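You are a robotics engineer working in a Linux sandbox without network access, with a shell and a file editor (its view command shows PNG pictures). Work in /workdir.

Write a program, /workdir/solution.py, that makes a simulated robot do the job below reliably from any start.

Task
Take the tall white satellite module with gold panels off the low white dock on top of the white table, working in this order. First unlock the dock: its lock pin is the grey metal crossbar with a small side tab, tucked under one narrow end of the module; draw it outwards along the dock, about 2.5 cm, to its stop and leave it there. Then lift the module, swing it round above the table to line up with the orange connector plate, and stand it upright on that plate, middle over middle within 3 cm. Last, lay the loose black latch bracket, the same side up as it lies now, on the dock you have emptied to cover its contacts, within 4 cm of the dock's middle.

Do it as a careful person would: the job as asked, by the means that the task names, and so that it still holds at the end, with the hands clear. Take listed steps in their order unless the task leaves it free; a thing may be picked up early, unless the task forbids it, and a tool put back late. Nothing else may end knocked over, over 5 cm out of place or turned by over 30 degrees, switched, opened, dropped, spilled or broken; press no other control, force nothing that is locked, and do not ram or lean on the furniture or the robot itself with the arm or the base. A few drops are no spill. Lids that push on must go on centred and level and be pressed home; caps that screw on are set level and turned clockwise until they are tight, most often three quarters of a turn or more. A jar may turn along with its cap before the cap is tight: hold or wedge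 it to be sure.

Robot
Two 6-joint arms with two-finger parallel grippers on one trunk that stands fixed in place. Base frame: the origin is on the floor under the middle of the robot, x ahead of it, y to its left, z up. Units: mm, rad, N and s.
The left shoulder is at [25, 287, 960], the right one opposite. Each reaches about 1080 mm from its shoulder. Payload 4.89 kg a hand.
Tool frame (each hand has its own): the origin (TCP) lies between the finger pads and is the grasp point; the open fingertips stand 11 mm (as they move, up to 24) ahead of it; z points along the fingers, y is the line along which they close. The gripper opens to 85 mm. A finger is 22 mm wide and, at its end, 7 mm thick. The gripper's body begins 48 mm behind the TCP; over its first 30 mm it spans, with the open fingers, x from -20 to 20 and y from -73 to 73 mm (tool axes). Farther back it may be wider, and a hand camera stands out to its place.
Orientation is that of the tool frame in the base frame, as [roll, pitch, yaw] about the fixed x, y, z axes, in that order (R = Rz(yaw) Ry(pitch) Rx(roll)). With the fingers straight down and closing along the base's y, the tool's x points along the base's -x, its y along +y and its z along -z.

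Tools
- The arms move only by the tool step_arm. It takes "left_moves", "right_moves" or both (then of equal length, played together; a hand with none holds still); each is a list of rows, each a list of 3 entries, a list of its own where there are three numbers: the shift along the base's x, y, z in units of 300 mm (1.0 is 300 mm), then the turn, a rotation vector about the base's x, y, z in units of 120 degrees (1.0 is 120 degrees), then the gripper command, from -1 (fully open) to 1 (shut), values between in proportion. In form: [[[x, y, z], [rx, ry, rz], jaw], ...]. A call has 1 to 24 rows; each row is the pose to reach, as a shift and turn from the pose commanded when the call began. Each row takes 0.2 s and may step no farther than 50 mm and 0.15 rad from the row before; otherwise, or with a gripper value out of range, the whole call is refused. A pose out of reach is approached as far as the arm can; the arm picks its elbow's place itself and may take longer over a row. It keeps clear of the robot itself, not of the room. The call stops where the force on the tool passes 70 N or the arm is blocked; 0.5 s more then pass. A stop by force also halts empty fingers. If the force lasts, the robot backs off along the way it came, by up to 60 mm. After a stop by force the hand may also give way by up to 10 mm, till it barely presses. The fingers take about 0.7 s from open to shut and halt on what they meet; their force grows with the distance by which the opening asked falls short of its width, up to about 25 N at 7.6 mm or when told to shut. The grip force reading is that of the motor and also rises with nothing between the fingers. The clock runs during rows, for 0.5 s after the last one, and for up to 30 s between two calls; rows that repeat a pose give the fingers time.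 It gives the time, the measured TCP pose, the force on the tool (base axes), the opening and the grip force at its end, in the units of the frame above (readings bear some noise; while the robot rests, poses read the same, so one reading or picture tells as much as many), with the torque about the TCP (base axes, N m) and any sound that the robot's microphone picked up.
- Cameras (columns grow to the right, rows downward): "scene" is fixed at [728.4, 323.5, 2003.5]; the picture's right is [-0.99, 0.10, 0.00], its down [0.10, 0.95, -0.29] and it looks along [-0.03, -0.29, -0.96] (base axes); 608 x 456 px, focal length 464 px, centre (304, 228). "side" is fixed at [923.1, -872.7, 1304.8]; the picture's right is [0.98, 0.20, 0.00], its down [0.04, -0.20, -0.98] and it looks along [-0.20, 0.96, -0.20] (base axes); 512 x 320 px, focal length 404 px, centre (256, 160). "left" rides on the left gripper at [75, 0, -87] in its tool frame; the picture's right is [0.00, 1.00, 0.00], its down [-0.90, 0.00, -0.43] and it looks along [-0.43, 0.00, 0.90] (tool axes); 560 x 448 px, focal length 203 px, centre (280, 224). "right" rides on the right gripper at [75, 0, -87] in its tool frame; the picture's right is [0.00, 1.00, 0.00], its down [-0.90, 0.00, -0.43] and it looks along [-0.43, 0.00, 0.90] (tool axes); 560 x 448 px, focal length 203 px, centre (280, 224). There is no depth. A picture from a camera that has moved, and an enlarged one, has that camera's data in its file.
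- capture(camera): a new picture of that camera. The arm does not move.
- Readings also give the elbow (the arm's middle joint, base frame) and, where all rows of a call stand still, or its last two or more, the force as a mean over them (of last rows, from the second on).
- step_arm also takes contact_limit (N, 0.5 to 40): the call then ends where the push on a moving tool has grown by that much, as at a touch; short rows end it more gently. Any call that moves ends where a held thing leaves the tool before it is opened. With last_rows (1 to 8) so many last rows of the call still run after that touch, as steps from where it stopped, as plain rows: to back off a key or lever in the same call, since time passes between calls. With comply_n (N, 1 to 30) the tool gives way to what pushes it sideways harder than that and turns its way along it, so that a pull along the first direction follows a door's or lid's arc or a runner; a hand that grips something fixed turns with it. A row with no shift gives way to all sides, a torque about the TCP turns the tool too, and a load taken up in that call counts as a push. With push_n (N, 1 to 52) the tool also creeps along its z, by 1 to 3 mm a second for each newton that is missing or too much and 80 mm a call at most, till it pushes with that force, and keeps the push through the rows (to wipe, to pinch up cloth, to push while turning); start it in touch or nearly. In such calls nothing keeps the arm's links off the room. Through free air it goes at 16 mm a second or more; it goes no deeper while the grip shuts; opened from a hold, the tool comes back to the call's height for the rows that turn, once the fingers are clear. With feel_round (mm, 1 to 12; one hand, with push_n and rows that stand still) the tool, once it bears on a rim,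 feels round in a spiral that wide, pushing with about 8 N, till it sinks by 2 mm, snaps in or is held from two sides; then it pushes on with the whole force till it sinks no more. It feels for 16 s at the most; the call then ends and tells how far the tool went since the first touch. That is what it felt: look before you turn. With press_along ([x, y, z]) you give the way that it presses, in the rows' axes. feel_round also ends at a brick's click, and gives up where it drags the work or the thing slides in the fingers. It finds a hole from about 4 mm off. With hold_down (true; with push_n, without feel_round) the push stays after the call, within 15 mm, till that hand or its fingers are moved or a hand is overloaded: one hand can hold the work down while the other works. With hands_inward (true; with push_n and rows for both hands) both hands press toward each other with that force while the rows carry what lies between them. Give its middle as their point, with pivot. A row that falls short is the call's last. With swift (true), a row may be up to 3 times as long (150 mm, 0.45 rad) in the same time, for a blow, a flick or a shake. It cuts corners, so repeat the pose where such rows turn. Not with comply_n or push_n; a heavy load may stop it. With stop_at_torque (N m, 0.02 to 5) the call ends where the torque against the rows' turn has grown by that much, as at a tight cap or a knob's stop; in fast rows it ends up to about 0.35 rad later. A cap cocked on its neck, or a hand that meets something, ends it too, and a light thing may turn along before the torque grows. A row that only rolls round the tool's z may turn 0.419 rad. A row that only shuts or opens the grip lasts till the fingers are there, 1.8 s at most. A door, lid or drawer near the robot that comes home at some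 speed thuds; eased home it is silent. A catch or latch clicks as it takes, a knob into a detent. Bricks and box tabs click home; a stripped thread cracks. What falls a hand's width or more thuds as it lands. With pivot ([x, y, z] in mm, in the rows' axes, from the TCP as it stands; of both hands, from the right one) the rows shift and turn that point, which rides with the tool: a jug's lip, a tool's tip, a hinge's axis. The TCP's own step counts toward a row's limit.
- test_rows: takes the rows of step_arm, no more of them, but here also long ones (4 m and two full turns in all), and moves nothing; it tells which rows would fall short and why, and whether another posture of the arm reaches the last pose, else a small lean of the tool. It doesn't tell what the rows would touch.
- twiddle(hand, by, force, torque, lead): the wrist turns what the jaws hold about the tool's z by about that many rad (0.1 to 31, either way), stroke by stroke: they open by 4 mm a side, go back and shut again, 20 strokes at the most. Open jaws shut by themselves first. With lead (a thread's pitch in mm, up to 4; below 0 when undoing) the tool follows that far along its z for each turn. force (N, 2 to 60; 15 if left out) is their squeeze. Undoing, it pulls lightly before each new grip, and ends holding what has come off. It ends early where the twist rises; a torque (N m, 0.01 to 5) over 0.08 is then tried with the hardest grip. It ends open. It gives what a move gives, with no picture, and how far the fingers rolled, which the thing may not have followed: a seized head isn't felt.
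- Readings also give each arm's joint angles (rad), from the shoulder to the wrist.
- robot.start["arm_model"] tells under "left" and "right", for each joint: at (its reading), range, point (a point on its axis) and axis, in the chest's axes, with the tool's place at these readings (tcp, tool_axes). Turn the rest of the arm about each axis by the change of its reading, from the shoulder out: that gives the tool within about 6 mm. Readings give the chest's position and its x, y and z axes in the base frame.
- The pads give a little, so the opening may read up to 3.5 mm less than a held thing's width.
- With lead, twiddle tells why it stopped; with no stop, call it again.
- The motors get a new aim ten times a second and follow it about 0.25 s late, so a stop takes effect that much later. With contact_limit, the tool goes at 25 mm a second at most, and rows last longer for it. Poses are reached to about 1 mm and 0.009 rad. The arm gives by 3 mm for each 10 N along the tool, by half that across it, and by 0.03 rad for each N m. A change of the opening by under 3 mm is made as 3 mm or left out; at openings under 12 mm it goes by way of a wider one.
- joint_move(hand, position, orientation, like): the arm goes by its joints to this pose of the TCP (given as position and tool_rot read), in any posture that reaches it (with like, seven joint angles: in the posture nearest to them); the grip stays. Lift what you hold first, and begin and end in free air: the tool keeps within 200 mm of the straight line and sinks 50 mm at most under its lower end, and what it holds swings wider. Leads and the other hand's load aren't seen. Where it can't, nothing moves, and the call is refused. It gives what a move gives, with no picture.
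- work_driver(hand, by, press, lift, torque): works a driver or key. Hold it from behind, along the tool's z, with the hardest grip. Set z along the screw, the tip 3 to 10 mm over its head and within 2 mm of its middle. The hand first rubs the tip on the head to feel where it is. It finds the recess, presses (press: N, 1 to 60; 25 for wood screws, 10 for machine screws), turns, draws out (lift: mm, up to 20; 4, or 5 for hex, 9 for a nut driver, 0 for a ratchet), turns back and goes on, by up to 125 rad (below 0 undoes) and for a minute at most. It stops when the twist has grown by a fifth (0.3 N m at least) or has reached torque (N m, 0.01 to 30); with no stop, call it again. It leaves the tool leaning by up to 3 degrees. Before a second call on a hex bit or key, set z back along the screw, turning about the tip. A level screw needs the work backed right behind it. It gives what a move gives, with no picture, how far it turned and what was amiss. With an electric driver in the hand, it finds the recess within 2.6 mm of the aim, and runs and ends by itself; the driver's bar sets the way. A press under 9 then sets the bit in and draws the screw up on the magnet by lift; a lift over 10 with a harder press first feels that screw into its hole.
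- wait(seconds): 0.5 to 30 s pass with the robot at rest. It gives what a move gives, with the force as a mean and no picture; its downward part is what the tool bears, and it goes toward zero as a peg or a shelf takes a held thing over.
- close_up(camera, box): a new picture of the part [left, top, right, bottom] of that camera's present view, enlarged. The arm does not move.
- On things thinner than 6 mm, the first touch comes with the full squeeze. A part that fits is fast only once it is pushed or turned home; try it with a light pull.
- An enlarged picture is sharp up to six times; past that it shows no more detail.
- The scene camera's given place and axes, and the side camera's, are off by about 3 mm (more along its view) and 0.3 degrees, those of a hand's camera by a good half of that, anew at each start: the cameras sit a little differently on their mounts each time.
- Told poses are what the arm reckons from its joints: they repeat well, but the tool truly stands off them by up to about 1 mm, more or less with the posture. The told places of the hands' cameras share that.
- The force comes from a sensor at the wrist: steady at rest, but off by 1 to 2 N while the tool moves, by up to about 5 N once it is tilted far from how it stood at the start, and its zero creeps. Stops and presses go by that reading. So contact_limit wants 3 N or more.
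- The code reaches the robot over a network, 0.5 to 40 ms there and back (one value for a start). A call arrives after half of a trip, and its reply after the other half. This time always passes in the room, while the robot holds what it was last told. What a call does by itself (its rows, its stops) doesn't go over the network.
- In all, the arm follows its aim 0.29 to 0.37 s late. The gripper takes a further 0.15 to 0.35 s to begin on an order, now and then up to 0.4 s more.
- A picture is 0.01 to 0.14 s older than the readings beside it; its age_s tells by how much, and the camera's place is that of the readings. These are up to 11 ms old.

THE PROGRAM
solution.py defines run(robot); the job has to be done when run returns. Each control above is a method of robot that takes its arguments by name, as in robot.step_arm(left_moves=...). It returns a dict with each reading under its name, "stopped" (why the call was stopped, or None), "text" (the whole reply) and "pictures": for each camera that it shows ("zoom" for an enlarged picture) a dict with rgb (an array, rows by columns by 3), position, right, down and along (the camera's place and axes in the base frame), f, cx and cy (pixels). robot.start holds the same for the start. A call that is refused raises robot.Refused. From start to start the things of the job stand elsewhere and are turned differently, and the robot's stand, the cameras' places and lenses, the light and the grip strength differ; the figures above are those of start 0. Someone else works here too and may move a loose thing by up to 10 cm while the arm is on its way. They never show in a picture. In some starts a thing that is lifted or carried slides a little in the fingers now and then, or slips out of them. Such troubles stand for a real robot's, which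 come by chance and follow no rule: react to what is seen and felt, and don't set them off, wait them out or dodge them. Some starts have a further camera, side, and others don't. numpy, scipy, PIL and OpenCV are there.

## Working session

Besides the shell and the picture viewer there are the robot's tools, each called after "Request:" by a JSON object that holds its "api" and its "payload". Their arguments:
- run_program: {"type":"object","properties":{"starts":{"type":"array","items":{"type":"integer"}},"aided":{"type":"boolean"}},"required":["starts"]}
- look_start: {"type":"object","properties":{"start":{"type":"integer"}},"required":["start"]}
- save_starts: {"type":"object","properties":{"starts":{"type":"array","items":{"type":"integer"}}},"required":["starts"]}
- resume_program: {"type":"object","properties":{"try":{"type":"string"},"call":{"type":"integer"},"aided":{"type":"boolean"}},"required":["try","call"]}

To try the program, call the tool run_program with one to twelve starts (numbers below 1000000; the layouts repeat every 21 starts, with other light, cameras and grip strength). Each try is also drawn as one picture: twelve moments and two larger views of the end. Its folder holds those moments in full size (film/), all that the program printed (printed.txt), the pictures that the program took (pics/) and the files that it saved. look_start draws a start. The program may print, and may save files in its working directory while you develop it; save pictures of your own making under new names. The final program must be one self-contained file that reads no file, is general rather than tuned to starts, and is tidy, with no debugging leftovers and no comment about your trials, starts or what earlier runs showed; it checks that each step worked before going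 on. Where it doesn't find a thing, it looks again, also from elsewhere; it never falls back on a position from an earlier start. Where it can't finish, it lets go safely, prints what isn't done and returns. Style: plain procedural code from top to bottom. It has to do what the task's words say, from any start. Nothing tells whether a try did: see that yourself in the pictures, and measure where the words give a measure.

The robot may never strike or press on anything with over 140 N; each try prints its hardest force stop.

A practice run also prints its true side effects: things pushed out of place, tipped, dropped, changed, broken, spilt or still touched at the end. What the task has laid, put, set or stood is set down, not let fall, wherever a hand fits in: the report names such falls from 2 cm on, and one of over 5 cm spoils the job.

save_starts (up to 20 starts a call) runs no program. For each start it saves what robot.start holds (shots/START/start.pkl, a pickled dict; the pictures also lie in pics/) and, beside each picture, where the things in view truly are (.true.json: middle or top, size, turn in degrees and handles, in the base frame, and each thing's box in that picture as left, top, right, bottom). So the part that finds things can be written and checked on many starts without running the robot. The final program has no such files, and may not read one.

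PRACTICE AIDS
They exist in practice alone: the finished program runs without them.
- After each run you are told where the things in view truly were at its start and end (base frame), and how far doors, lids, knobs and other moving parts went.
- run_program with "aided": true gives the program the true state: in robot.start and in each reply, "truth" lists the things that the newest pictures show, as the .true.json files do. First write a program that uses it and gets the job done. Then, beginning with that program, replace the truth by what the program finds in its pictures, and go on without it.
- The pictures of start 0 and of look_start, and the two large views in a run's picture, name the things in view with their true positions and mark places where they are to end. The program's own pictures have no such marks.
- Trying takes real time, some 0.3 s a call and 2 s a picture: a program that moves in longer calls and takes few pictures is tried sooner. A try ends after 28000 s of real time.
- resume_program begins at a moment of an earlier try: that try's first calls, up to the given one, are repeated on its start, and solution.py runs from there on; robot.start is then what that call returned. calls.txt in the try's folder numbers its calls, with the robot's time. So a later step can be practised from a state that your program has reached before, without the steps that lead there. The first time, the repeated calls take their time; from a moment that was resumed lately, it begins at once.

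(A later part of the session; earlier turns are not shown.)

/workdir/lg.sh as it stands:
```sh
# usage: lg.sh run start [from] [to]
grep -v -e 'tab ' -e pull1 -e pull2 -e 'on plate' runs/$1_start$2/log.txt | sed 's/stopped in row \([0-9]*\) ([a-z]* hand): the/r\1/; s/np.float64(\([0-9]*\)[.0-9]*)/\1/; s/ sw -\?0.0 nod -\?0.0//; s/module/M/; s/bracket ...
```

Request:
{"api": "run_program", "payload": {"starts": [420,421,422,423,424,425,426,427,428,429,430,431]}}

```text
start 420: the program ran to its end; ended at 246 s after 111 calls; force stops 0; side effects: none; picture: runs/077_start420/film.png
truly, at the start (base frame, mm): corner dock lock pin middle [930.0, -175.0, 985.0], slid to 26.0 (shut 0.0, open 26.0); satellite module middle [963.0, -118.0, 1100.0], turned -107.0 degrees; spare connector plate middle [848.0, 316.0, 942.0], turned -91.0 degrees; small latch bracket middle [738.0, -164.0, 930.0], turned 56.0 degrees; corner dock middle [963.0, -118.0, 956.0], turned -107.0 degrees
truly, at the end (base frame, mm): corner dock lock pin middle [922.0, -200.0, 985.0], slid to -0.0 (shut 0.0, open 26.0); satellite module middle [860.0, 315.0, 1072.0], turned -91.0 degrees; spare connector plate middle [848.0, 316.0, 942.0], turned -91.0 degrees; small latch bracket middle [965.0, -120.0, 1005.0], turned 63.0 degrees; corner dock middle [963.0, -118.0, 956.0], turned -107.0 degrees
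truly, parts that move: corner dock lock pin slides from 0 (shut) to 26 (open) mm: 26 at the start, -0 to 26 on the way, -0 at the end; corner dock contact block slides from 0 (shut) to 3 (open) mm: -0 at the start, -0 to 1.9 on the way, -0 at the end

start 421: the program ran to its end; ended at 194 s after 80 calls; force stops 0; side effects: none; picture: runs/077_start421/film.png
truly, at the start (base frame, mm): corner dock lock pin middle [859.0, 36.0, 985.0], slid to 26.0 (shut 0.0, open 26.0); satellite module middle [892.0, 94.0, 1100.0], turned -107.0 degrees; spare connector plate middle [812.0, 670.0, 942.0], turned -78.0 degrees; small latch bracket middle [699.0, 144.0, 930.0], turned -107.0 degrees; corner dock middle [892.0, 94.0, 956.0], turned -107.0 degrees
truly, at the end (base frame, mm): corner dock lock pin middle [852.0, 12.0, 985.0], slid to -0.0 (shut 0.0, open 26.0); satellite module middle [824.0, 670.0, 1072.0], turned -78.0 degrees; spare connector plate middle [812.0, 670.0, 942.0], turned -78.0 degrees; small latch bracket middle [894.0, 99.0, 1005.0], turned -107.0 degrees; corner dock middle [892.0, 94.0, 956.0], turned -107.0 degrees
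truly, parts that move: corner dock lock pin slides from 0 (shut) to 26 (open) mm: 26 at the start, -0 to 26 on the way, -0 at the end; corner dock contact block slides from 0 (shut) to 3 (open) mm: -0 at the start, -0 to -0 on the way, -0 at the end

start 422: the program ran to its end; ended at 370 s after 147 calls; force stops 0; side effects: none; picture: runs/077_start422/film.png
truly, at the start (base frame, mm): corner dock lock pin middle [860.0, -246.0, 985.0], slid to 26.0 (shut 0.0, open 26.0); satellite module middle [892.0, -189.0, 1100.0], turned -107.0 degrees; spare connector plate middle [779.0, 361.0, 942.0], turned -50.0 degrees; small latch bracket middle [634.0, -242.0, 930.0], turned -177.0 degrees; corner dock middle [892.0, -189.0, 956.0], turned -107.0 degrees
truly, at the end (base frame, mm): corner dock lock pin middle [852.0, -271.0, 985.0], slid to -0.0 (shut 0.0, open 26.0); satellite module middle [792.0, 369.0, 1072.0], turned -51.0 degrees; spare connector plate middle [782.0, 363.0, 942.0], turned -51.0 degrees; small latch bracket middle [892.0, -188.0, 1005.0], turned 72.0 degrees; corner dock middle [892.0, -189.0, 956.0], turned -107.0 degrees
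truly, parts that move: corner dock lock pin slides from 0 (shut) to 26 (open) mm: 26 at the start, -0 to 26 on the way, -0 at the end; corner dock contact block slides from 0 (shut) to 3 (open) mm: -0 at the start, -0 to 1.6 on the way, -0 at the end

start 423: the program ran to its end; ended at 244 s after 109 calls; force stops 0; side effects: none; picture: runs/077_start423/film.png
truly, at the start (base frame, mm): corner dock lock pin middle [1001.0, -246.0, 985.0], slid to 26.0 (shut 0.0, open 26.0); satellite module middle [1034.0, -189.0, 1100.0], turned -107.0 degrees; spare connector plate middle [967.0, 184.0, 942.0], turned -72.0 degrees; small latch bracket middle [832.0, -214.0, 930.0], turned -153.0 degrees; corner dock middle [1034.0, -189.0, 956.0], turned -107.0 degrees
truly, at the end (base frame, mm): corner dock lock pin middle [993.0, -271.0, 985.0], slid to -0.0 (shut 0.0, open 26.0); satellite module middle [979.0, 186.0, 1072.0], turned -72.0 degrees; spare connector plate middle [967.0, 184.0, 942.0], turned -72.0 degrees; small latch bracket middle [1033.0, -188.0, 1005.0], turned -107.0 degrees; corner dock middle [1034.0, -189.0, 956.0], turned -107.0 degrees
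truly, parts that move: corner dock lock pin slides from 0 (shut) to 26 (open) mm: 26 at the start, -0 to 26 on the way, -0 at the end; corner dock contact block slides from 0 (shut) to 3 (open) mm: -0 at the start, -0 to 1.9 on the way, -0 at the end

start 424: the program ran to its end; ended at 260 s after 111 calls; force stops 0; side effects: none; picture: runs/077_start424/film.png
truly, at the start (base frame, mm): corner dock lock pin middle [860.0, -246.0, 985.0], slid to 26.0 (shut 0.0, open 26.0); satellite module middle [892.0, -189.0, 1100.0], turned -107.0 degrees; spare connector plate middle [764.0, 268.0, 942.0], turned -32.0 degrees; small latch bracket middle [747.0, -30.0, 930.0], turned -180.0 degrees; corner dock middle [892.0, -189.0, 956.0], turned -107.0 degrees
truly, at the end (base frame, mm): corner dock lock pin middle [852.0, -271.0, 985.0], slid to -0.0 (shut 0.0, open 26.0); satellite module middle [772.0, 278.0, 1072.0], turned -33.0 degrees; spare connector plate middle [764.0, 268.0, 942.0], turned -32.0 degrees; small latch bracket middle [889.0, -189.0, 1005.0], turned 73.0 degrees; corner dock middle [892.0, -189.0, 956.0], turned -107.0 degrees
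truly, parts that move: corner dock lock pin slides from 0 (shut) to 26 (open) mm: 26 at the start, -0 to 26 on the way, -0 at the end; corner dock contact block slides from 0 (shut) to 3 (open) mm: -0 at the start, -0 to 1.6 on the way, -0 at the end

start 425: the program ran to its end; ended at 171 s after 82 calls; force stops 0; side effects: none; picture: runs/077_start425/film.png
truly, at the start (base frame, mm): corner dock lock pin middle [832.0, 383.0, 985.0], slid to 26.0 (shut 0.0, open 26.0); satellite module middle [815.0, 447.0, 1100.0], turned -62.0 degrees; spare connector plate middle [474.0, 581.0, 942.0], turned -52.0 degrees; small latch bracket middle [717.0, 267.0, 930.0], turned 67.0 degrees; corner dock middle [815.0, 447.0, 956.0], turned -62.0 degrees
truly, at the end (base frame, mm): corner dock lock pin middle [844.0, 360.0, 985.0], slid to -0.0 (shut 0.0, open 26.0); satellite module middle [482.0, 587.0, 1072.0], turned -53.0 degrees; spare connector plate middle [474.0, 581.0, 942.0], turned -52.0 degrees; small latch bracket middle [814.0, 448.0, 1005.0], turned 118.0 degrees; corner dock middle [815.0, 447.0, 956.0], turned -62.0 degrees
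truly, parts that move: corner dock lock pin slides from 0 (shut) to 26 (open) mm: 26 at the start, -0 to 26 on the way, -0 at the end; corner dock contact block slides from 0 (shut) to 3 (open) mm: -0 at the start, -0 to -0 on the way, -0 at the end
Stopped: the left arm found no free way. Not done: check that the module still stands on the plate

start 426: the program ran to its end; ended at 280 s after 112 calls; force stops 0; side effects: none; picture: runs/077_start426/film.png
truly, at the start (base frame, mm): corner dock lock pin middle [859.0, -246.0, 985.0], slid to 26.0 (shut 0.0, open 26.0); satellite module middle [892.0, -189.0, 1100.0], turned -107.0 degrees; spare connector plate middle [700.0, 91.0, 942.0], turned -30.0 degrees; small latch bracket middle [692.0, -188.0, 930.0], turned -34.0 degrees; corner dock middle [892.0, -189.0, 956.0], turned -107.0 degrees
truly, at the end (base frame, mm): corner dock lock pin middle [852.0, -271.0, 985.0], slid to 0.0 (shut 0.0, open 26.0); satellite module middle [705.0, 99.0, 1072.0], turned -30.0 degrees; spare connector plate middle [700.0, 91.0, 942.0], turned -30.0 degrees; small latch bracket middle [893.0, -189.0, 1005.0], turned 73.0 degrees; corner dock middle [892.0, -189.0, 956.0], turned -107.0 degrees
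truly, parts that move: corner dock lock pin slides from 0 (shut) to 26 (open) mm: 26 at the start, -0 to 26 on the way, 0 at the end; corner dock contact block slides from 0 (shut) to 3 (open) mm: -0 at the start, -0 to 1.5 on the way, -0 at the end

start 427: the program ran to its end; ended at 166 s after 80 calls; force stops 0; side effects: none; picture: runs/077_start427/film.png
truly, at the start (base frame, mm): corner dock lock pin middle [789.0, -529.0, 985.0], slid to 26.0 (shut 0.0, open 26.0); satellite module middle [822.0, -472.0, 1100.0], turned -107.0 degrees; spare connector plate middle [813.0, 3.0, 942.0], turned -110.0 degrees; small latch bracket middle [631.0, -398.0, 930.0], turned -21.0 degrees; corner dock middle [822.0, -472.0, 956.0], turned -107.0 degrees
truly, at the end (base frame, mm): corner dock lock pin middle [781.0, -554.0, 985.0], slid to -0.0 (shut 0.0, open 26.0); satellite module middle [824.0, -2.0, 1072.0], turned -110.0 degrees; spare connector plate middle [813.0, 3.0, 942.0], turned -110.0 degrees; small latch bracket middle [824.0, -471.0, 1005.0], turned 73.0 degrees; corner dock middle [822.0, -472.0, 956.0], turned -107.0 degrees
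truly, parts that move: corner dock lock pin slides from 0 (shut) to 26 (open) mm: 26 at the start, -0 to 26 on the way, -0 at the end; corner dock contact block slides from 0 (shut) to 3 (open) mm: -0 at the start, -0 to -0 on the way, -0 at the end

start 428: the program ran to its end; ended at 169 s after 81 calls; force stops 0; side effects: none; picture: runs/077_start428/film.png
truly, at the start (base frame, mm): corner dock lock pin middle [932.0, 183.0, 985.0], slid to 26.0 (shut 0.0, open 26.0); satellite module middle [915.0, 247.0, 1100.0], turned -62.0 degrees; spare connector plate middle [585.0, 409.0, 942.0], turned -67.0 degrees; small latch bracket middle [732.0, 95.0, 930.0], turned 163.0 degrees; corner dock middle [915.0, 247.0, 956.0], turned -62.0 degrees
truly, at the end (base frame, mm): corner dock lock pin middle [944.0, 160.0, 985.0], slid to -0.0 (shut 0.0, open 26.0); satellite module middle [595.0, 412.0, 1072.0], turned -67.0 degrees; spare connector plate middle [585.0, 409.0, 942.0], turned -67.0 degrees; small latch bracket middle [916.0, 247.0, 1005.0], turned 118.0 degrees; corner dock middle [915.0, 247.0, 956.0], turned -62.0 degrees
truly, parts that move: corner dock lock pin slides from 0 (shut) to 26 (open) mm: 26 at the start, -0 to 26 on the way, -0 at the end; corner dock contact block slides from 0 (shut) to 3 (open) mm: -0 at the start, -0 to -0 on the way, -0 at the end

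start 429: the program ran to its end; ended at 220 s after 95 calls; force stops 0; side effects: none; picture: runs/077_start429/film.png
truly, at the start (base frame, mm): corner dock lock pin middle [860.0, -458.0, 985.0], slid to 26.0 (shut 0.0, open 26.0); satellite module middle [893.0, -401.0, 1100.0], turned -107.0 degrees; spare connector plate middle [774.0, 88.0, 942.0], turned -81.0 degrees; small latch bracket middle [680.0, -312.0, 930.0], turned -23.0 degrees; corner dock middle [893.0, -401.0, 956.0], turned -107.0 degrees
truly, at the end (base frame, mm): corner dock lock pin middle [852.0, -483.0, 985.0], slid to -0.0 (shut 0.0, open 26.0); satellite module middle [789.0, 89.0, 1072.0], turned -80.0 degrees; spare connector plate middle [773.0, 88.0, 942.0], turned -81.0 degrees; small latch bracket middle [891.0, -400.0, 1005.0], turned 73.0 degrees; corner dock middle [893.0, -401.0, 956.0], turned -107.0 degrees
truly, parts that move: corner dock lock pin slides from 0 (shut) to 26 (open) mm: 26 at the start, -0 to 26 on the way, -0 at the end; corner dock contact block slides from 0 (shut) to 3 (open) mm: -0 at the start, -0 to -0 on the way, -0 at the end

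start 430: the program ran to its end; ended at 277 s after 115 calls; force stops 0; side effects: none; picture: runs/077_start430/film.png
truly, at the start (base frame, mm): corner dock lock pin middle [930.0, -105.0, 985.0], slid to 26.0 (shut 0.0, open 26.0); satellite module middle [963.0, -47.0, 1100.0], turned -107.0 degrees; spare connector plate middle [855.0, 360.0, 942.0], turned -119.0 degrees; small latch bracket middle [800.0, 28.0, 930.0], turned -154.0 degrees; corner dock middle [963.0, -47.0, 956.0], turned -107.0 degrees
truly, at the end (base frame, mm): corner dock lock pin middle [922.0, -129.0, 985.0], slid to 0.0 (shut 0.0, open 26.0); satellite module middle [863.0, 353.0, 1072.0], turned -119.0 degrees; spare connector plate middle [855.0, 360.0, 942.0], turned -119.0 degrees; small latch bracket middle [961.0, -49.0, 1005.0], turned -108.0 degrees; corner dock middle [963.0, -47.0, 956.0], turned -107.0 degrees
truly, parts that move: corner dock lock pin slides from 0 (shut) to 26 (open) mm: 26 at the start, -0 to 26 on the way, 0 at the end; corner dock contact block slides from 0 (shut) to 3 (open) mm: -0 at the start, -0 to 1.4 on the way, -0 at the end

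start 431: the program ran to its end; ended at 170 s after 75 calls; force stops 0; side effects: none; picture: runs/077_start431/film.png
truly, at the start (base frame, mm): corner dock lock pin middle [733.0, 18.0, 985.0], slid to 26.0 (shut 0.0, open 26.0); satellite module middle [797.0, 35.0, 1100.0], turned -152.0 degrees; spare connector plate middle [903.0, 341.0, 942.0], turned -127.0 degrees; small latch bracket middle [559.0, 158.0, 930.0], turned 162.0 degrees; corner dock middle [797.0, 35.0, 956.0], turned -152.0 degrees; connector plate middle [597.0, -230.0, 942.0], turned -92.0 degrees
truly, at the end (base frame, mm): corner dock lock pin middle [710.0, 6.0, 985.0], slid to -0.0 (shut 0.0, open 26.0); satellite module middle [910.0, 333.0, 1072.0], turned -127.0 degrees; spare connector plate middle [903.0, 341.0, 942.0], turned -127.0 degrees; small latch bracket middle [801.0, 35.0, 1005.0], turned 28.0 degrees; corner dock middle [797.0, 35.0, 956.0], turned -152.0 degrees
truly, parts that move: corner dock lock pin slides from 0 (shut) to 26 (open) mm: 26 at the start, -0 to 26 on the way, -0 at the end; corner dock contact block slides from 0 (shut) to 3 (open) mm: -0 at the start, -0 to -0 on the way, -0 at the end
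```

```bash
cd /workdir; sh lg.sh 077 425 | tail -14; echo; sh lg.sh 077 422 | grep -v -e watch -e miss -e narrow -e deep -e sighting | cut -c1-130; echo; sh lg.sh 077 429 | grep -v -e "watch plate" -e narrow -e deep -e sighting | cut -c1-130 | sed -n 3,24p
```

```text
120s B on dock [115.0 -171.0 0.0 yaw 128.6]
120s plan (0, [('l', (0.0, 0))]) 10 [813.0 448.9 993.0 yaw 118.3]
133s last look L [0.8 0.8 0.5 yaw 0.1 sw -0.0 nod -0.1] 0.83 | F[0, 0, 0] op 85.1 N 0.0 
139s waist shut L | F[0, 0, 0] op 68.5 N 34.7 
157s laid L [ 0.5 -0.2  1.3] | F[-1, 0, 1] op 68.5 N 34.4 r10 force
163s inspect B L [813.0 448.7 994.1 yaw 118.3] 0.72
163s B on dock [0.1 -0.1 73.0 yaw -179.9]
167s    !! L 17.80  [-0.76 -0.87  1.9   1.84  1.47 -0.1 ] | F[-5, -2, 4] op 85.1 N 0.0 
167s    why L hand would fall short: row 1 (row 1: the arm would meet the robot's body; short by 17.0 mm and 0.035 rad; no clear posture reaches the last pose from h
168s    !! L 16.00  [-0.78 -0.88  1.9   1.83  1.47 -0.11] | F[-5, -2, 3] op 85.1 N 0.1 
168s    why L hand would fall short: row 1 (row 1: the arm would meet the robot's body; short by 15.0 mm and 0.035 rad; no clear posture reaches the last pose from h
169s    !! L 15.90  [-0.79 -0.88  1.9   1.83  1.46 -0.11] | F[-4, -2, 3] op 85.1 N 0.0 
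169s    why L hand would fall short: row 1 (row 1: the arm would meet the robot's body; short by 15.0 mm and 0.035 rad; no clear posture reaches the last pose from h
169s STOPPED the L arm found no free way

12s inspect M R [891.6 -188.3 975.7 yaw -107.2 sw 0.1 nod -0.1] 1.00
34s inspect M R [891.5 -188.2 975.8 yaw -107.2 sw 0.1 nod -0.1] 1.00
38s plan (51, [('r', (30, 0, 0, 0)), ('l', (25, 0, 0, 0))]) None [806.3 110.4 920.0 yaw -67.2]
59s bar shut R -0.20 | F[2, 1, 2] op 25.8 N 34.8 
98s touch R 1.50 | F[1, -2, -13] op 26.9 N 34.8 r10 forc
101s rolled R | F[2, -1, -12] op 26.9 N 34.8 
103s stood R [0.5 -5.6 2.3 yaw 0.2 sw 0.8 nod -0.0] | F[1, -1, -10] op 26.9 N 35.2 r5 force
103s release R | F[1, -1, -10] op 26.9 N 35.2 r5 force
114s inspect M L [800.9 108.3 921.6 yaw -67.1 sw 0.1 nod -0.0] 1.00
118s plan (0, [('l', (25, 0, 0, 0))]) 0 [784.2 361.3 947.0 yaw -50.0]
141s bar shut L -0.70 | F[-1, 0, 2] op 24.5 N 34.3 
159s release L | F[0, 0, -2] op 0.0 N 25.6 r16 held 
201s inspect M L [784.2 348.4 957.6 yaw -47.0 sw 9.8 nod -0.1] 0.98
201s plan (0, [('l', (25, 0, 0, 0))]) 0 [784.2 361.3 947.0 yaw -50.0]
221s bar shut L -0.70 | F[0, -1, 2] op 24.5 N 34.8 
248s touch L 0.70 | F[0, -1, -14] op 24.5 N 34.9 r12 force
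250s rolled L | F[0, 0, -14] op 24.5 N 34.6 
252s stood L [0.3 -1.1 1.1 yaw -0.2 sw 0.3 nod -0.1] | F[1, 1, -12] op 24.5 N 35.0 r5 force 
252s release L | F[1, 1, -12] op 24.5 N 35.0 r5 force 
268s inspect M L [791.7 367.8 949.5 yaw -51.4 sw -0.1 nod -0.1] 1.00
276s inspect B R [632.0 -242.1 920.1 yaw -177.3 sw -0.1 nod -0.3] 0.83
276s B on dock [128.2 -232.0 0.0 yaw -70.1]
276s plan (0, [('r', (7.5, 0))]) 10 [891.7 -188.2 993.0 yaw 72.8]
287s last look R [-0.7 -0.7 1.1 yaw -0.1 sw 0.0 nod -0.1] 0.87 | F[1, 0, 0] op 85.3 N 0.1 
294s waist shut R | F[0, 0, 3] op 68.3 N 34.8 
295s    !! R 1.40 r5 held thing L the tool; the commanded pose is now the measured one [0.08 0.36 1.57 1.8  1.56 0.03] | F[0, -1, 
309s inspect B R [631.2 -241.0 920.4 yaw -177.2 sw -0.1 nod -0.2] 0.87
309s B on dock [127.4 -233.2 0.0 yaw -70.0]
309s plan (1, [('r', (10.0, 0))]) 10 [891.7 -188.2 993.0 yaw 72.8]
321s last look R [-0.7 -1.1 1.0 yaw -0.1 sw 0.0 nod -0.1] 0.88 | F[0, 0, 0] op 85.3 N 0.1 
327s waist shut R | F[0, 0, 0] op 68.3 N 34.2 
351s laid R [ 0.1 -0.   1. ] | F[1, 0, 2] op 68.3 N 34.9 r10 forc
357s inspect B R [891.8 -189.1 997.1 yaw 72.4 sw -0.2 nod 0.0] 0.73
357s B on dock [0.8 0.4 73.0 yaw 179.7]
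365s inspect M L [791.7 367.6 949.3 yaw -51.3 sw 0.1 nod -0.0] 1.00

42s plan (10, [('r', (30, -30, 0, 0))]) 0 [792.8 91.4 947.0 yaw -80.8]
64s bar shut R 0.10 | F[-1, 1, 5] op 26.1 N 23.7 
99s watch M R [769.2 90.0 987.8 yaw -80.1 sw 16.8 nod 0.6] 1.00 slid [-0.7  5.6 -6.8] 6.80
99s miss R [ 2.8 19.6 -4.1] -0.80 | F[0, 0, -12] op 26.4 N 24.7 
101s watch M R [803.9 93.9 982.8 yaw -80.4 sw 13.3 nod 0.7] 0.96 slid [-0.8  6.4 -6.5] 7.20
101s miss R [  0.6 -15.9  -0.9] -0.40 | F[1, 0, -13] op 26.4 N 25.0 
102s watch M R [789.4 91.6 981.8 yaw -80.4 sw 12.9 nod 0.7] 0.98 slid [-1.1  5.9 -6.4] 6.90
102s miss R [ 0.7 -0.9 -0.1] -0.40 | F[2, 0, -12] op 26.4 N 24.6 
109s touch R 0.10 | F[2, 0, -10] op 26.4 N 24.5 r13 forc
109s watch M R [790.3 91.7 954.7 yaw -79.7 sw 12.6 nod 0.8] 0.98 slid [-0.7  5.6 -6.5] 6.80
112s rolled R | F[5, 0, -2] op 26.4 N 24.3 
114s watch M R [789.0 91.4 945.7 yaw -80.0 sw 0.2 nod 0.1] 1.00 slid [-0.5  5.8 -6.8] 6.80
114s stood R [-0.1 1.6 1.3 yaw 0.8 sw 0.2 nod 0.1] | F[4, 1, -4] op 26.4 N 25.0 r6 force
114s release R | F[4, 1, -4] op 26.4 N 25.0 r6 force
125s inspect M L [788.6 91.0 945.6 yaw -80.2 sw 0.3 nod 0.1] 1.00
135s inspect B R [679.4 -310.4 919.1 yaw -22.5 sw 0.0 nod 0.1] 0.92
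135s B on dock [-23.5 -228.8 0.0 yaw 84.3]
135s plan (0, [('r', (0.0, 0))]) 10 [891.5 -399.3 993.0 yaw 73.1]
144s last look R [-0.0 -0.3 -1.1 yaw -0.1 sw 0.0 nod -0.1] 0.85 | F[0, 0, -1] op 84.7 N 0.0 
150s waist shut R | F[0, 0, 0] op 68.4 N 24.5 
201s laid R [-0.5  0.5  0.1] | F[0, 0, 2] op 68.4 N 24.6 r11 forc
207s inspect B R [890.3 -398.0 994.5 yaw 73.3 sw -0.1 nod -0.0] 0.72
```

```bash
cd /workdir; ls runs/077_start425/film; grep -l "robot's body" runs/*/log.txt; grep -h -B1 "robot's body" runs/*/log.txt | grep '!!' | cut -c1-110 | sort | uniq | head -30; python3 - <<'EOF'
from PIL import Image
import glob
a=Image.open('start0/pics/000_side.png').resize((1024,640)); b=Image.open(sorted(glob.glob('runs/077_start425/film/*'))[-1])
im=Image.new('RGB',(1024+b.width,max(640,b.height))); im.paste(a,(0,0)); im.paste(b,(1024,0)); im.save('v/tt.png')
EOF
```

```text
00_0s.png
01_6s.png
02_8s.png
03_20s.png
04_35s.png
05_50s.png
06_73s.png
07_89s.png
08_110s.png
09_129s.png
10_157s.png
11_171s.png
runs/077_start425/log.txt
167s    !! left 17.80  [-0.76 -0.87  1.9   1.84  1.47 -0.1 ] | F[-5, -2, 4] op 85.1 N 0.0 
168s    !! left 16.00  [-0.78 -0.88  1.9   1.83  1.47 -0.11] | F[-5, -2, 3] op 85.1 N 0.1 
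169s    !! left 15.90  [-0.79 -0.88  1.9   1.83  1.46 -0.11] | F[-4, -2, 3] op 85.1 N 0.0 
```

View /workdir/v/tt.png

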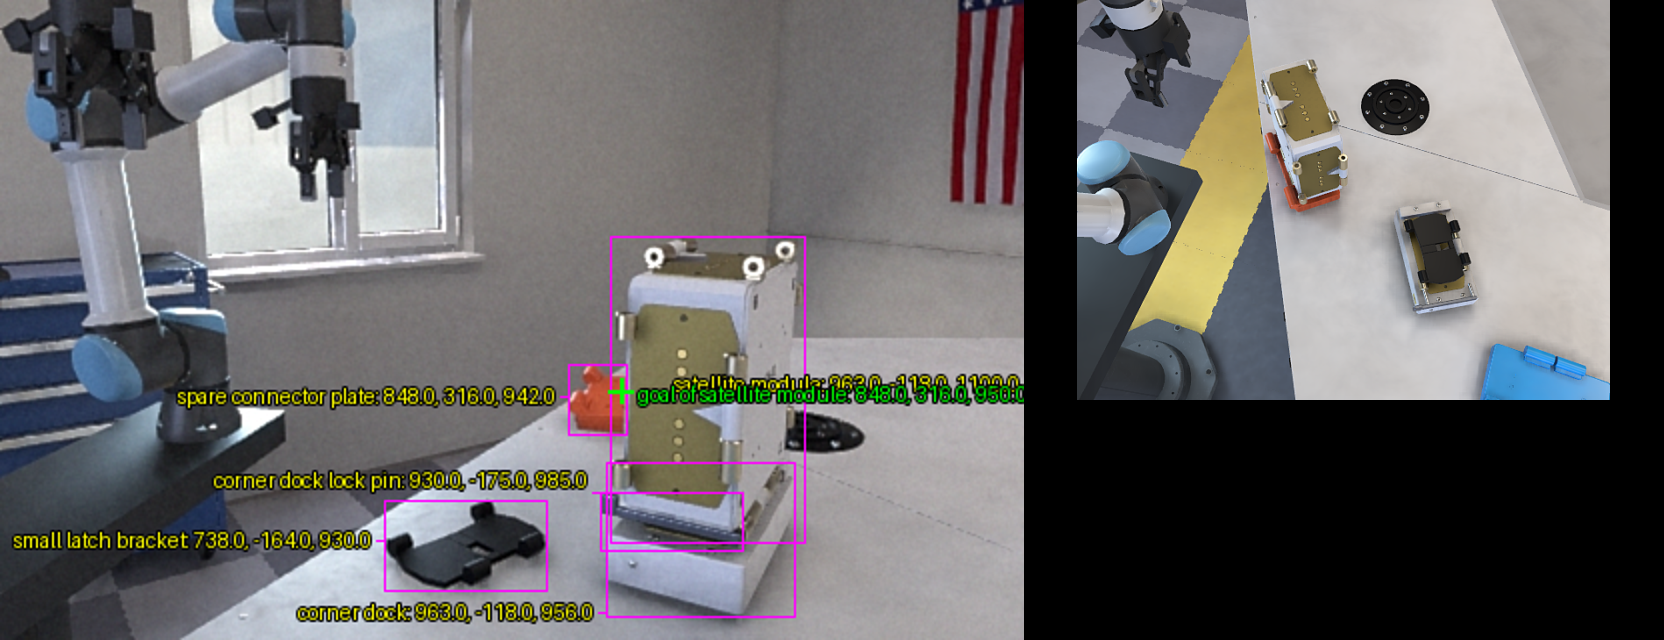

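```bash
cd /workdir; ls; wc -l src/*; cat mk.sh; cat src/a_motion.py
```

```text
__pycache__
ba.py
ba2.py
bs.sh
ed.py
gr.sh
lg.sh
lib.py
log.txt
mk.sh
mkt.py
mm.py
o1.py
old
pics
runs
shots
slips.py
sm.sh
solution.py
src
src_v1
start0
summ.py
sv.py
t1.py
t10.py
t11.py
t12.py
t13.py
t14.py
t15.py
t16.py
t17.py
t18.py
t19.py
t2.py
t3.py
t4.py
t5.py
t6.py
t7.py
t8.py
t9.py
util.py
v
vz.py
  356 src/a_motion.py
  203 src/b_vision.py
   93 src/c_find.py
  243 src/d_plan.py
  431 src/e_task.py
    7 src/x_br.py
    3 src/x_dock.py
   18 src/x_drop.py
   36 src/x_grip.py
   18 src/x_lag.py
    3 src/x_n.py
   23 src/x_peek.py
    8 src/x_r.py
   20 src/x_res.py
   21 src/x_seat.py
   44 src/x_stand.py
   24 src/x_views.py
   29 src/z_log.py
 1580 total
cat src/a_motion.py src/b_vision.py src/c_find.py src/d_plan.py src/e_task.py src/z_log.py $@ > solution.py; python3 -c "import ast;ast.parse(open('solution.py').read())"
"""Unlock the dock, stand the module on the orange plate, lay the bracket on the dock.

Units are mm, degrees and N. A pose is a 4 x 4 matrix in the base frame. A thing's own frame has
its origin in the middle of its underside, x along its length and z up. The module's x points to
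the lock pin's end, and the long hinge bar by which it is carried is on its -y side.
"""
from itertools import product
from types import SimpleNamespace

import cv2
import numpy as np
from scipy import ndimage
from scipy.spatial.distance import cdist
from scipy.spatial.transform import Rotation

X, Y, Z = np.eye(3)
HANDS = ('left', 'right')
OTHER = {'left': 'right', 'right': 'left'}


class Trouble(Exception):
    """A step did not work."""


# ---------------------------------------------------------------- poses

def shift(x=0.0, y=0.0, z=0.0):
    pose = np.eye(4)
    pose[:3, 3] = x, y, z
    return pose


def turn(axis, degrees):
    pose = np.eye(4)
    pose[:3, :3] = Rotation.from_rotvec(axis * np.radians(degrees)).as_matrix()
    return pose


def level(x, y, z, yaw):
    return shift(x, y, z) @ turn(Z, yaw)


def pointing(place, z, x):
    """The pose at this place whose z axis is z and whose x axis is nearest to x."""
    z = unit(z)
    x = unit(x - z * (z @ x))
    pose = shift(*place)
    pose[:3, :3] = np.column_stack([x, np.cross(z, x), z])
    return pose


def unit(v):
    return v / np.linalg.norm(v, axis=-1, keepdims=True)


def dot(a, b):
    return np.sum(a * b, axis=-1)


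def inverse(pose):
    return np.linalg.inv(pose)


def apply(pose, points):
    return np.asarray(points, float) @ np.swapaxes(pose[..., :3, :3], -1, -2) + pose[..., None, :3, 3]


def spot(pose, x=0.0, y=0.0, z=0.0):
    return pose[..., :3, :] @ np.array([x, y, z, 1.0])


def yaw_of(pose):
    return np.degrees(np.arctan2(pose[1, 0], pose[0, 0]))


def tilt_of(pose):
    return np.degrees(np.arccos(np.clip(pose[2, 2], -1, 1)))


def wrap(degrees):
    return (degrees + 180) % 360 - 180


def gap(a, b):
    """Shift and rotation vector (rad) that lead from pose a to pose b."""
    return b[:3, 3] - a[:3, 3], Rotation.from_matrix(b[:3, :3] @ a[:3, :3].T).as_rotvec()


def blend(a, b, part):
    move, spin = gap(a, b)
    pose = shift(*(a[:3, 3] + part * move))
    pose[:3, :3] = Rotation.from_rotvec(part * spin).as_matrix() @ a[:3, :3]
    return pose


# ---------------------------------------------------------------- the arms

ARM_BASE = np.array([60.0, -420.0, 960.0])      # the right arm's; the left arm is its mirror image
MIRROR = {'left': np.array([1, -1, 1]), 'right': np.array([1, 1, 1])}
UPPER_ARM, FOREARM, SIDE_STEP, WRIST, HAND = 425.0, 392.0, 134.0, 100.0, 242.0
JOINT_RANGE = np.array([[-2.8, 2.8], [-1.5, 1.85], [0.22, 2.7], [-1.05, 4.6], [0.3, 2.84], [-2.98, 2.98]])

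# Balls that wrap an arm: upper arm, forearm, wrist, then the hand (place in the tool frame, radius).
HAND_BALLS = np.array([[0, 0, -170, 46], [0, 0, -115, 44], [75, 0, -87, 30], [-55, 0, -100, 24],
                       [0, 38, -62, 34], [0, -38, -62, 34], [0, 50, -25, 22], [0, -50, -25, 22],
                       [0, 44, 5, 15], [0, -44, 5, 15], [0, 0, 10, 16]], float)
RADII = np.concatenate([[58] * 7, [62, 50, 46, 44, 44, 44, 44, 44, 44, 48], [50, 50], HAND_BALLS[:, 3]])
LINKS, FINGERS = 19, 7                          # how many balls wrap the links and the fingers


def joints(hand, poses):
    """Joint angles (rad) for tool poses, elbow up; nan where the arm cannot take the pose."""
    place, x, z = (poses[..., :3, k] * MIRROR[hand] for k in (3, 0, 2))
    wrist = place - HAND * z - ARM_BASE
    with np.errstate(invalid='ignore', divide='ignore'):
        q1 = np.arctan2(wrist[..., 1], wrist[..., 0]) - np.arcsin(SIDE_STEP / np.hypot(wrist[..., 0], wrist[..., 1]))
        out = np.stack([np.cos(q1), np.sin(q1), 0 * q1], -1)
        side = np.cross(Z, out)
        link = unit(np.cross(z, side))
        far, high = dot(wrist - WRIST * link, out), (wrist - WRIST * link)[..., 2]
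        q3 = np.arccos((far ** 2 + high ** 2 - UPPER_ARM ** 2 - FOREARM ** 2) / (2 * UPPER_ARM * FOREARM))
        q2 = np.arctan2(far, high) - np.arctan2(FOREARM * np.sin(q3), UPPER_ARM + FOREARM * np.cos(q3))
        q4 = (q2 + q3 - np.arctan2(-link[..., 2], dot(link, out)) + 1.3) % (2 * np.pi) - 1.3
        q = np.stack([q1, q2, q3, q4, np.arccos(dot(z, side)), np.arctan2(dot(np.cross(x, link), z), -dot(link, x))], -1)
        fine = np.all((q > JOINT_RANGE[:, 0]) & (q < JOINT_RANGE[:, 1]), -1)
    return np.where(fine[..., None], q, np.nan)


def reaches(hand, poses):
    return np.isfinite(joints(hand, poses)[..., 0])


def posture(hand, q):
    """Tool poses, and the middles of the balls that wrap the arm, for joint angles."""
    q1, q2, q3, q4, q5, q6 = np.moveaxis(np.asarray(q)[..., None], -2, 0)
    out = np.cos(q1) * X + np.sin(q1) * Y
    side = np.cross(Z, out)
    elbow = ARM_BASE + UPPER_ARM * (np.sin(q2) * out + np.cos(q2) * Z)
    end = elbow + FOREARM * (np.sin(q2 + q3) * out + np.cos(q2 + q3) * Z)
    link = np.cos(q2 + q3 - q4) * out - np.sin(q2 + q3 - q4) * Z
    wrist = end + SIDE_STEP * side + WRIST * link
    z = np.cos(q5) * side + np.sin(q5) * np.cross(side, link)
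    x = np.cross(link, z) * np.sin(q6) - link * np.cos(q6)
    balls = [ARM_BASE + (elbow - ARM_BASE) * k + 138 * side for k in np.linspace(0.2, 1, 7)]
    balls += [elbow + (end - elbow) * k + 7 * side for k in np.linspace(0, 1, 10)]
    balls += [end + SIDE_STEP * side, wrist]
    place, x, z = (wrist + HAND * z) * MIRROR[hand], x * MIRROR[hand], z * MIRROR[hand]
    poses = np.zeros(place.shape[:-1] + (4, 4))
    poses[..., :3, :] = np.stack([x, np.cross(z, x), z, place], -1)
    poses[..., 3, 3] = 1
    return poses, np.concatenate([np.stack(balls, -2) * MIRROR[hand], apply(poses, HAND_BALLS[:, :3])], -2)


def tool(job, hand):
    pose = shift(*job.reading[hand + '_position'])
    pose[:3, :3] = Rotation.from_euler('xyz', job.reading[hand + '_tool_rot']).as_matrix()
    return pose


def angles(job, hand):
    return np.delete(job.reading[hand + '_joint angles'], 2)


def opening(job, hand):
    return job.reading[hand + '_opening']


def force(job, hand):
    return np.array(job.reading[hand + '_contact_force'])


# ---------------------------------------------------------------- keeping clear

TABLE = 920.0
SIZE = {'module': (252, 112, 250), 'dock': (280, 128, 74), 'plate': (208, 133, 45), 'bracket': (148, 111, 21)}
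BOXES = {**{name: [size] for name, size in SIZE.items()}, 'module': [(252, 112, 205), (214, 104, 233), (158, 112, 250)]}
CHEST = (shift(20, 0, 0), (300, 1100, 900))
ARM_GAP = 60.0                                  # the robot does not let its arms come nearer than this


def box_distance(points, pose, size):
    beyond = np.abs(apply(inverse(pose), points) - [0, 0, size[2] / 2]) - np.array(size) / 2
    return np.linalg.norm(np.maximum(beyond, 0), axis=-1) + np.minimum(beyond.max(-1), 0)


def room(job, hand, q, touching=(), skip=(), others=None):
    """Clearance of the arm at joint angles q, with the other arm as it is or in each of the postures
    given. The fingers may meet the things that they are touching, and the hand may then go low."""
    balls = posture(hand, q)[1]
    clear = box_distance(balls, *CHEST)
    for other in posture(OTHER[hand], [angles(job, OTHER[hand])] if others is None else others)[1]:
        clear = np.minimum(clear, (cdist(balls.reshape(-1, 3), other) - RADII).min(-1).reshape(clear.shape) - ARM_GAP)
    own = np.linalg.norm(balls[..., LINKS + 1:, None, :] - balls[..., None, :LINKS - 2:2, :], axis=-1) - RADII[:LINKS - 2:2]
    clear[..., LINKS + 1:] = np.minimum(clear[..., LINKS + 1:], own.min(-1))
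    arm = slice(3, -FINGERS if touching else None)
    clear[..., arm] = np.minimum(clear[..., arm], balls[..., arm, 2] - TABLE - (0 if touching else 45))
    for name, pose in job.things.items():
        part = slice(-FINGERS if name in touching else None)
        for size in BOXES[name] * (name not in skip):
            clear[..., part] = np.minimum(clear[..., part], box_distance(balls[..., part, :], pose, size))
    return np.nan_to_num((clear - RADII).min(-1), nan=-1e3)


def joint_line(a, b):
    count = 2 + int(np.abs(b - a) @ [30, 28, 20, 12, 9, 7] * 0.6)
    return np.linspace(a, b, count)


def route(job, hand, goal, attempt=0):
    """Joint angles along a free way to the goal's joint angles, by a point in between if need be."""
    start = angles(job, hand)
    need = min(25, *(room(job, hand, np.array([start, goal])) - 3))
    spread = np.random.default_rng(attempt).normal(size=(600, 6)) * [0.45, 0.4, 0.4, 0.5, 0.4, 0.4]
    share = np.linspace(0, 1, 5)[np.arange(600) % 5, None]
    vias = np.clip(start + share * (goal - start) + spread * np.linspace(0, 1.5, 600)[:, None], *JOINT_RANGE.T)
    vias = vias[room(job, hand, vias) > need]
    length = np.linalg.norm(vias - start, axis=1) + np.linalg.norm(vias - goal, axis=1)
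    for via in [start, *vias[np.argsort(length)]][30 * attempt:]:
        way = np.vstack([joint_line(start, via), joint_line(via, goal)])
        if room(job, hand, way).min() > need:
            return way
    return None


# ---------------------------------------------------------------- moving

def send(job, hand, poses, **options):
    """One step_arm call through these tool poses. False if it was stopped."""
    here = tool(job, hand)
    steps = [gap(here, pose) for pose in poses]
    jaw = float(np.clip(1 - job.jaw[hand] / 42.5, -1, 1))
    rows = [[(move / 300).tolist(), (spin / np.radians(120)).tolist(), jaw] for move, spin in steps]
    job.reading = job.robot.step_arm(**{hand + '_moves': rows}, **options)
    return not job.reading['stopped']


def follow(job, hand, way, pace=42.0, **options):
    """Moves the tool along a list of poses by at most pace mm a row. False if it was stopped."""
    way = [tool(job, hand), *way]
    spans = [max(np.linalg.norm(move), 320 * np.linalg.norm(spin), 1e-6) for move, spin in map(gap, way, way[1:])]
    marks = np.concatenate([[0], np.cumsum(spans)])
    calls = int(marks[-1] // (20 * pace)) + 1
    for begin in np.arange(calls) * marks[-1] / calls:
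        count = int(marks[-1] / calls // pace) + 1
        strides = np.ones(1) if count == 1 else np.concatenate([[0.5], np.ones(count - 1), [0.5]])
        stops = np.interp(begin + np.cumsum(strides) / strides.sum() * marks[-1] / calls, marks, np.arange(len(way)))
        index = np.minimum(stops.astype(int), len(way) - 2)
        poses = [blend(way[k], way[k + 1], stop - k) for k, stop in zip(index, stops)]
        if not send(job, hand, poses, **options) or np.linalg.norm(gap(tool(job, hand), poses[-1])[0]) > 15:
            return False
    return True


def set_jaw(job, hand, width):
    job.jaw[hand] = width
    send(job, hand, [tool(job, hand)])


def parked(hand):
    return pointing(np.array([290.0, -500, 1270]) * MIRROR[hand], -Z, -X)


def travel(job, hand, goal):
    """Takes the empty hand to a tool pose by a free way, and by another if the arm falls short."""
    q = joints(hand, goal)
    for attempt in range(3):
        if np.abs(q - angles(job, hand)).max() < 0.005:
            return
        way = route(job, hand, q, attempt)
        if way is None and not np.allclose(goal, parked(hand)):
            park(job, OTHER[hand])
            park(job, hand)
            way = route(job, hand, q, attempt)
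        if way is not None and follow(job, hand, posture(hand, way)[0]):
            return
    raise Trouble(f'the {hand} arm found no free way')


def park(job, hand):
    if hand != job.holder:
        travel(job, hand, parked(hand))


# ---------------------------------------------------------------- pictures

def camera_pose(picture):
    return pointing(picture['position'], np.array(picture['along'], float), np.array(picture['right'], float))


def project(picture, points):
    seen = apply(inverse(picture['pose']), points)
    return picture['f'] * seen[..., :2] / np.maximum(seen[..., 2:], 1) + [picture['cx'] - 0.5, picture['cy'] - 0.5]


def lens(job, camera):
    """The camera's data as it stands now."""
    first = job.lenses[camera]
    return dict(first, pose=tool(job, camera) @ first['pose']) if camera in HANDS else first


def snap(job, camera, points=None):
    """A new picture, enlarged on these points if they are given."""
    view = lens(job, camera)
    full = np.array([view['cx'], view['cy']]) * 2
    if points is None:
        picture = job.robot.capture(camera=camera)['pictures'][camera]
    else:
        pixels = project(view, points)
        size = full * np.clip(np.max(np.ptp(pixels, axis=0) / full), 1 / 6, 1)
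        corner = np.clip((pixels.min(0) + pixels.max(0) - size) / 2, 0, full - size)
        box = [int(side) for side in (*corner, *(corner + size))]
        picture = job.robot.close_up(camera=camera, box=box)['pictures']['zoom']
    return dict(picture, pose=camera_pose(picture), camera=camera)


def corners(pose, size, margin=0.0):
    signs = np.array(list(product((-1, 1), repeat=3)))
    return apply(pose, signs * (np.array(size) / 2 + margin) + [0, 0, size[2] / 2])


def viewpoint(job, hand, target, towards, distance, hidden_by=(), others=()):
    """Takes the hand's camera to where it sees the target from about this direction and distance,
    clear of the postures that the other arm is going to take. False if there is no such place."""
    if hand == job.holder:
        return False
    mount = job.lenses[hand]['pose'][:3, 3]
    bearing, rise = np.degrees(np.arctan2(towards[1], towards[0])), np.degrees(np.arcsin(unit(towards)[2]))
    poses, costs = [], []
    for swing, lift, far, roll in product(range(-90, 91, 10), (-20, -10, 0, 10, 20), (1, 1.25, 1.6), (0, 90, 180, 270)):
        frame = shift(*target) @ turn(Z, bearing + swing) @ turn(Y, -90 - np.clip(rise + lift, 5, 88))
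        poses.append(frame @ shift(0, 0, -far * distance) @ turn(Z, roll) @ shift(*-mount))
        costs.append(abs(swing) + 1.5 * abs(lift) + 60 * (far - 1))
    poses = np.array(poses)
    q = joints(hand, poses)
    sight = np.linspace(spot(poses, *mount), target, 14, axis=1)[:, :-2]
    others = np.array([angles(job, OTHER[hand]), *others])
    free = (np.linalg.norm(sight[:, :, None] - posture(OTHER[hand], others[0])[1], axis=-1) - RADII).min((1, 2)) > 40
    for name in hidden_by:
        if name in job.things:
            free &= box_distance(sight, job.things[name], SIZE[name]).min(1) > 40
    costs = costs + 4 * np.abs(q - angles(job, hand)).sum(1)
    usable = np.flatnonzero(free & (room(job, hand, q, others=others) > 30))
    for k in usable[np.argsort(costs[usable])][:8]:
        if route(job, hand, q[k]) is not None:
            travel(job, hand, poses[k])
            return True
    return False


def begin(robot):
    job = SimpleNamespace(robot=robot, reading=robot.start, things={}, lenses={}, jaw=dict.fromkeys(HANDS, 85.0), holder=None)
    for camera in ('scene', *HANDS):
        picture = robot.start['pictures'][camera]
        carrier = tool(job, camera) if camera in HANDS else np.eye(4)
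        job.lenses[camera] = dict(picture, pose=inverse(carrier) @ camera_pose(picture))
    return job
```

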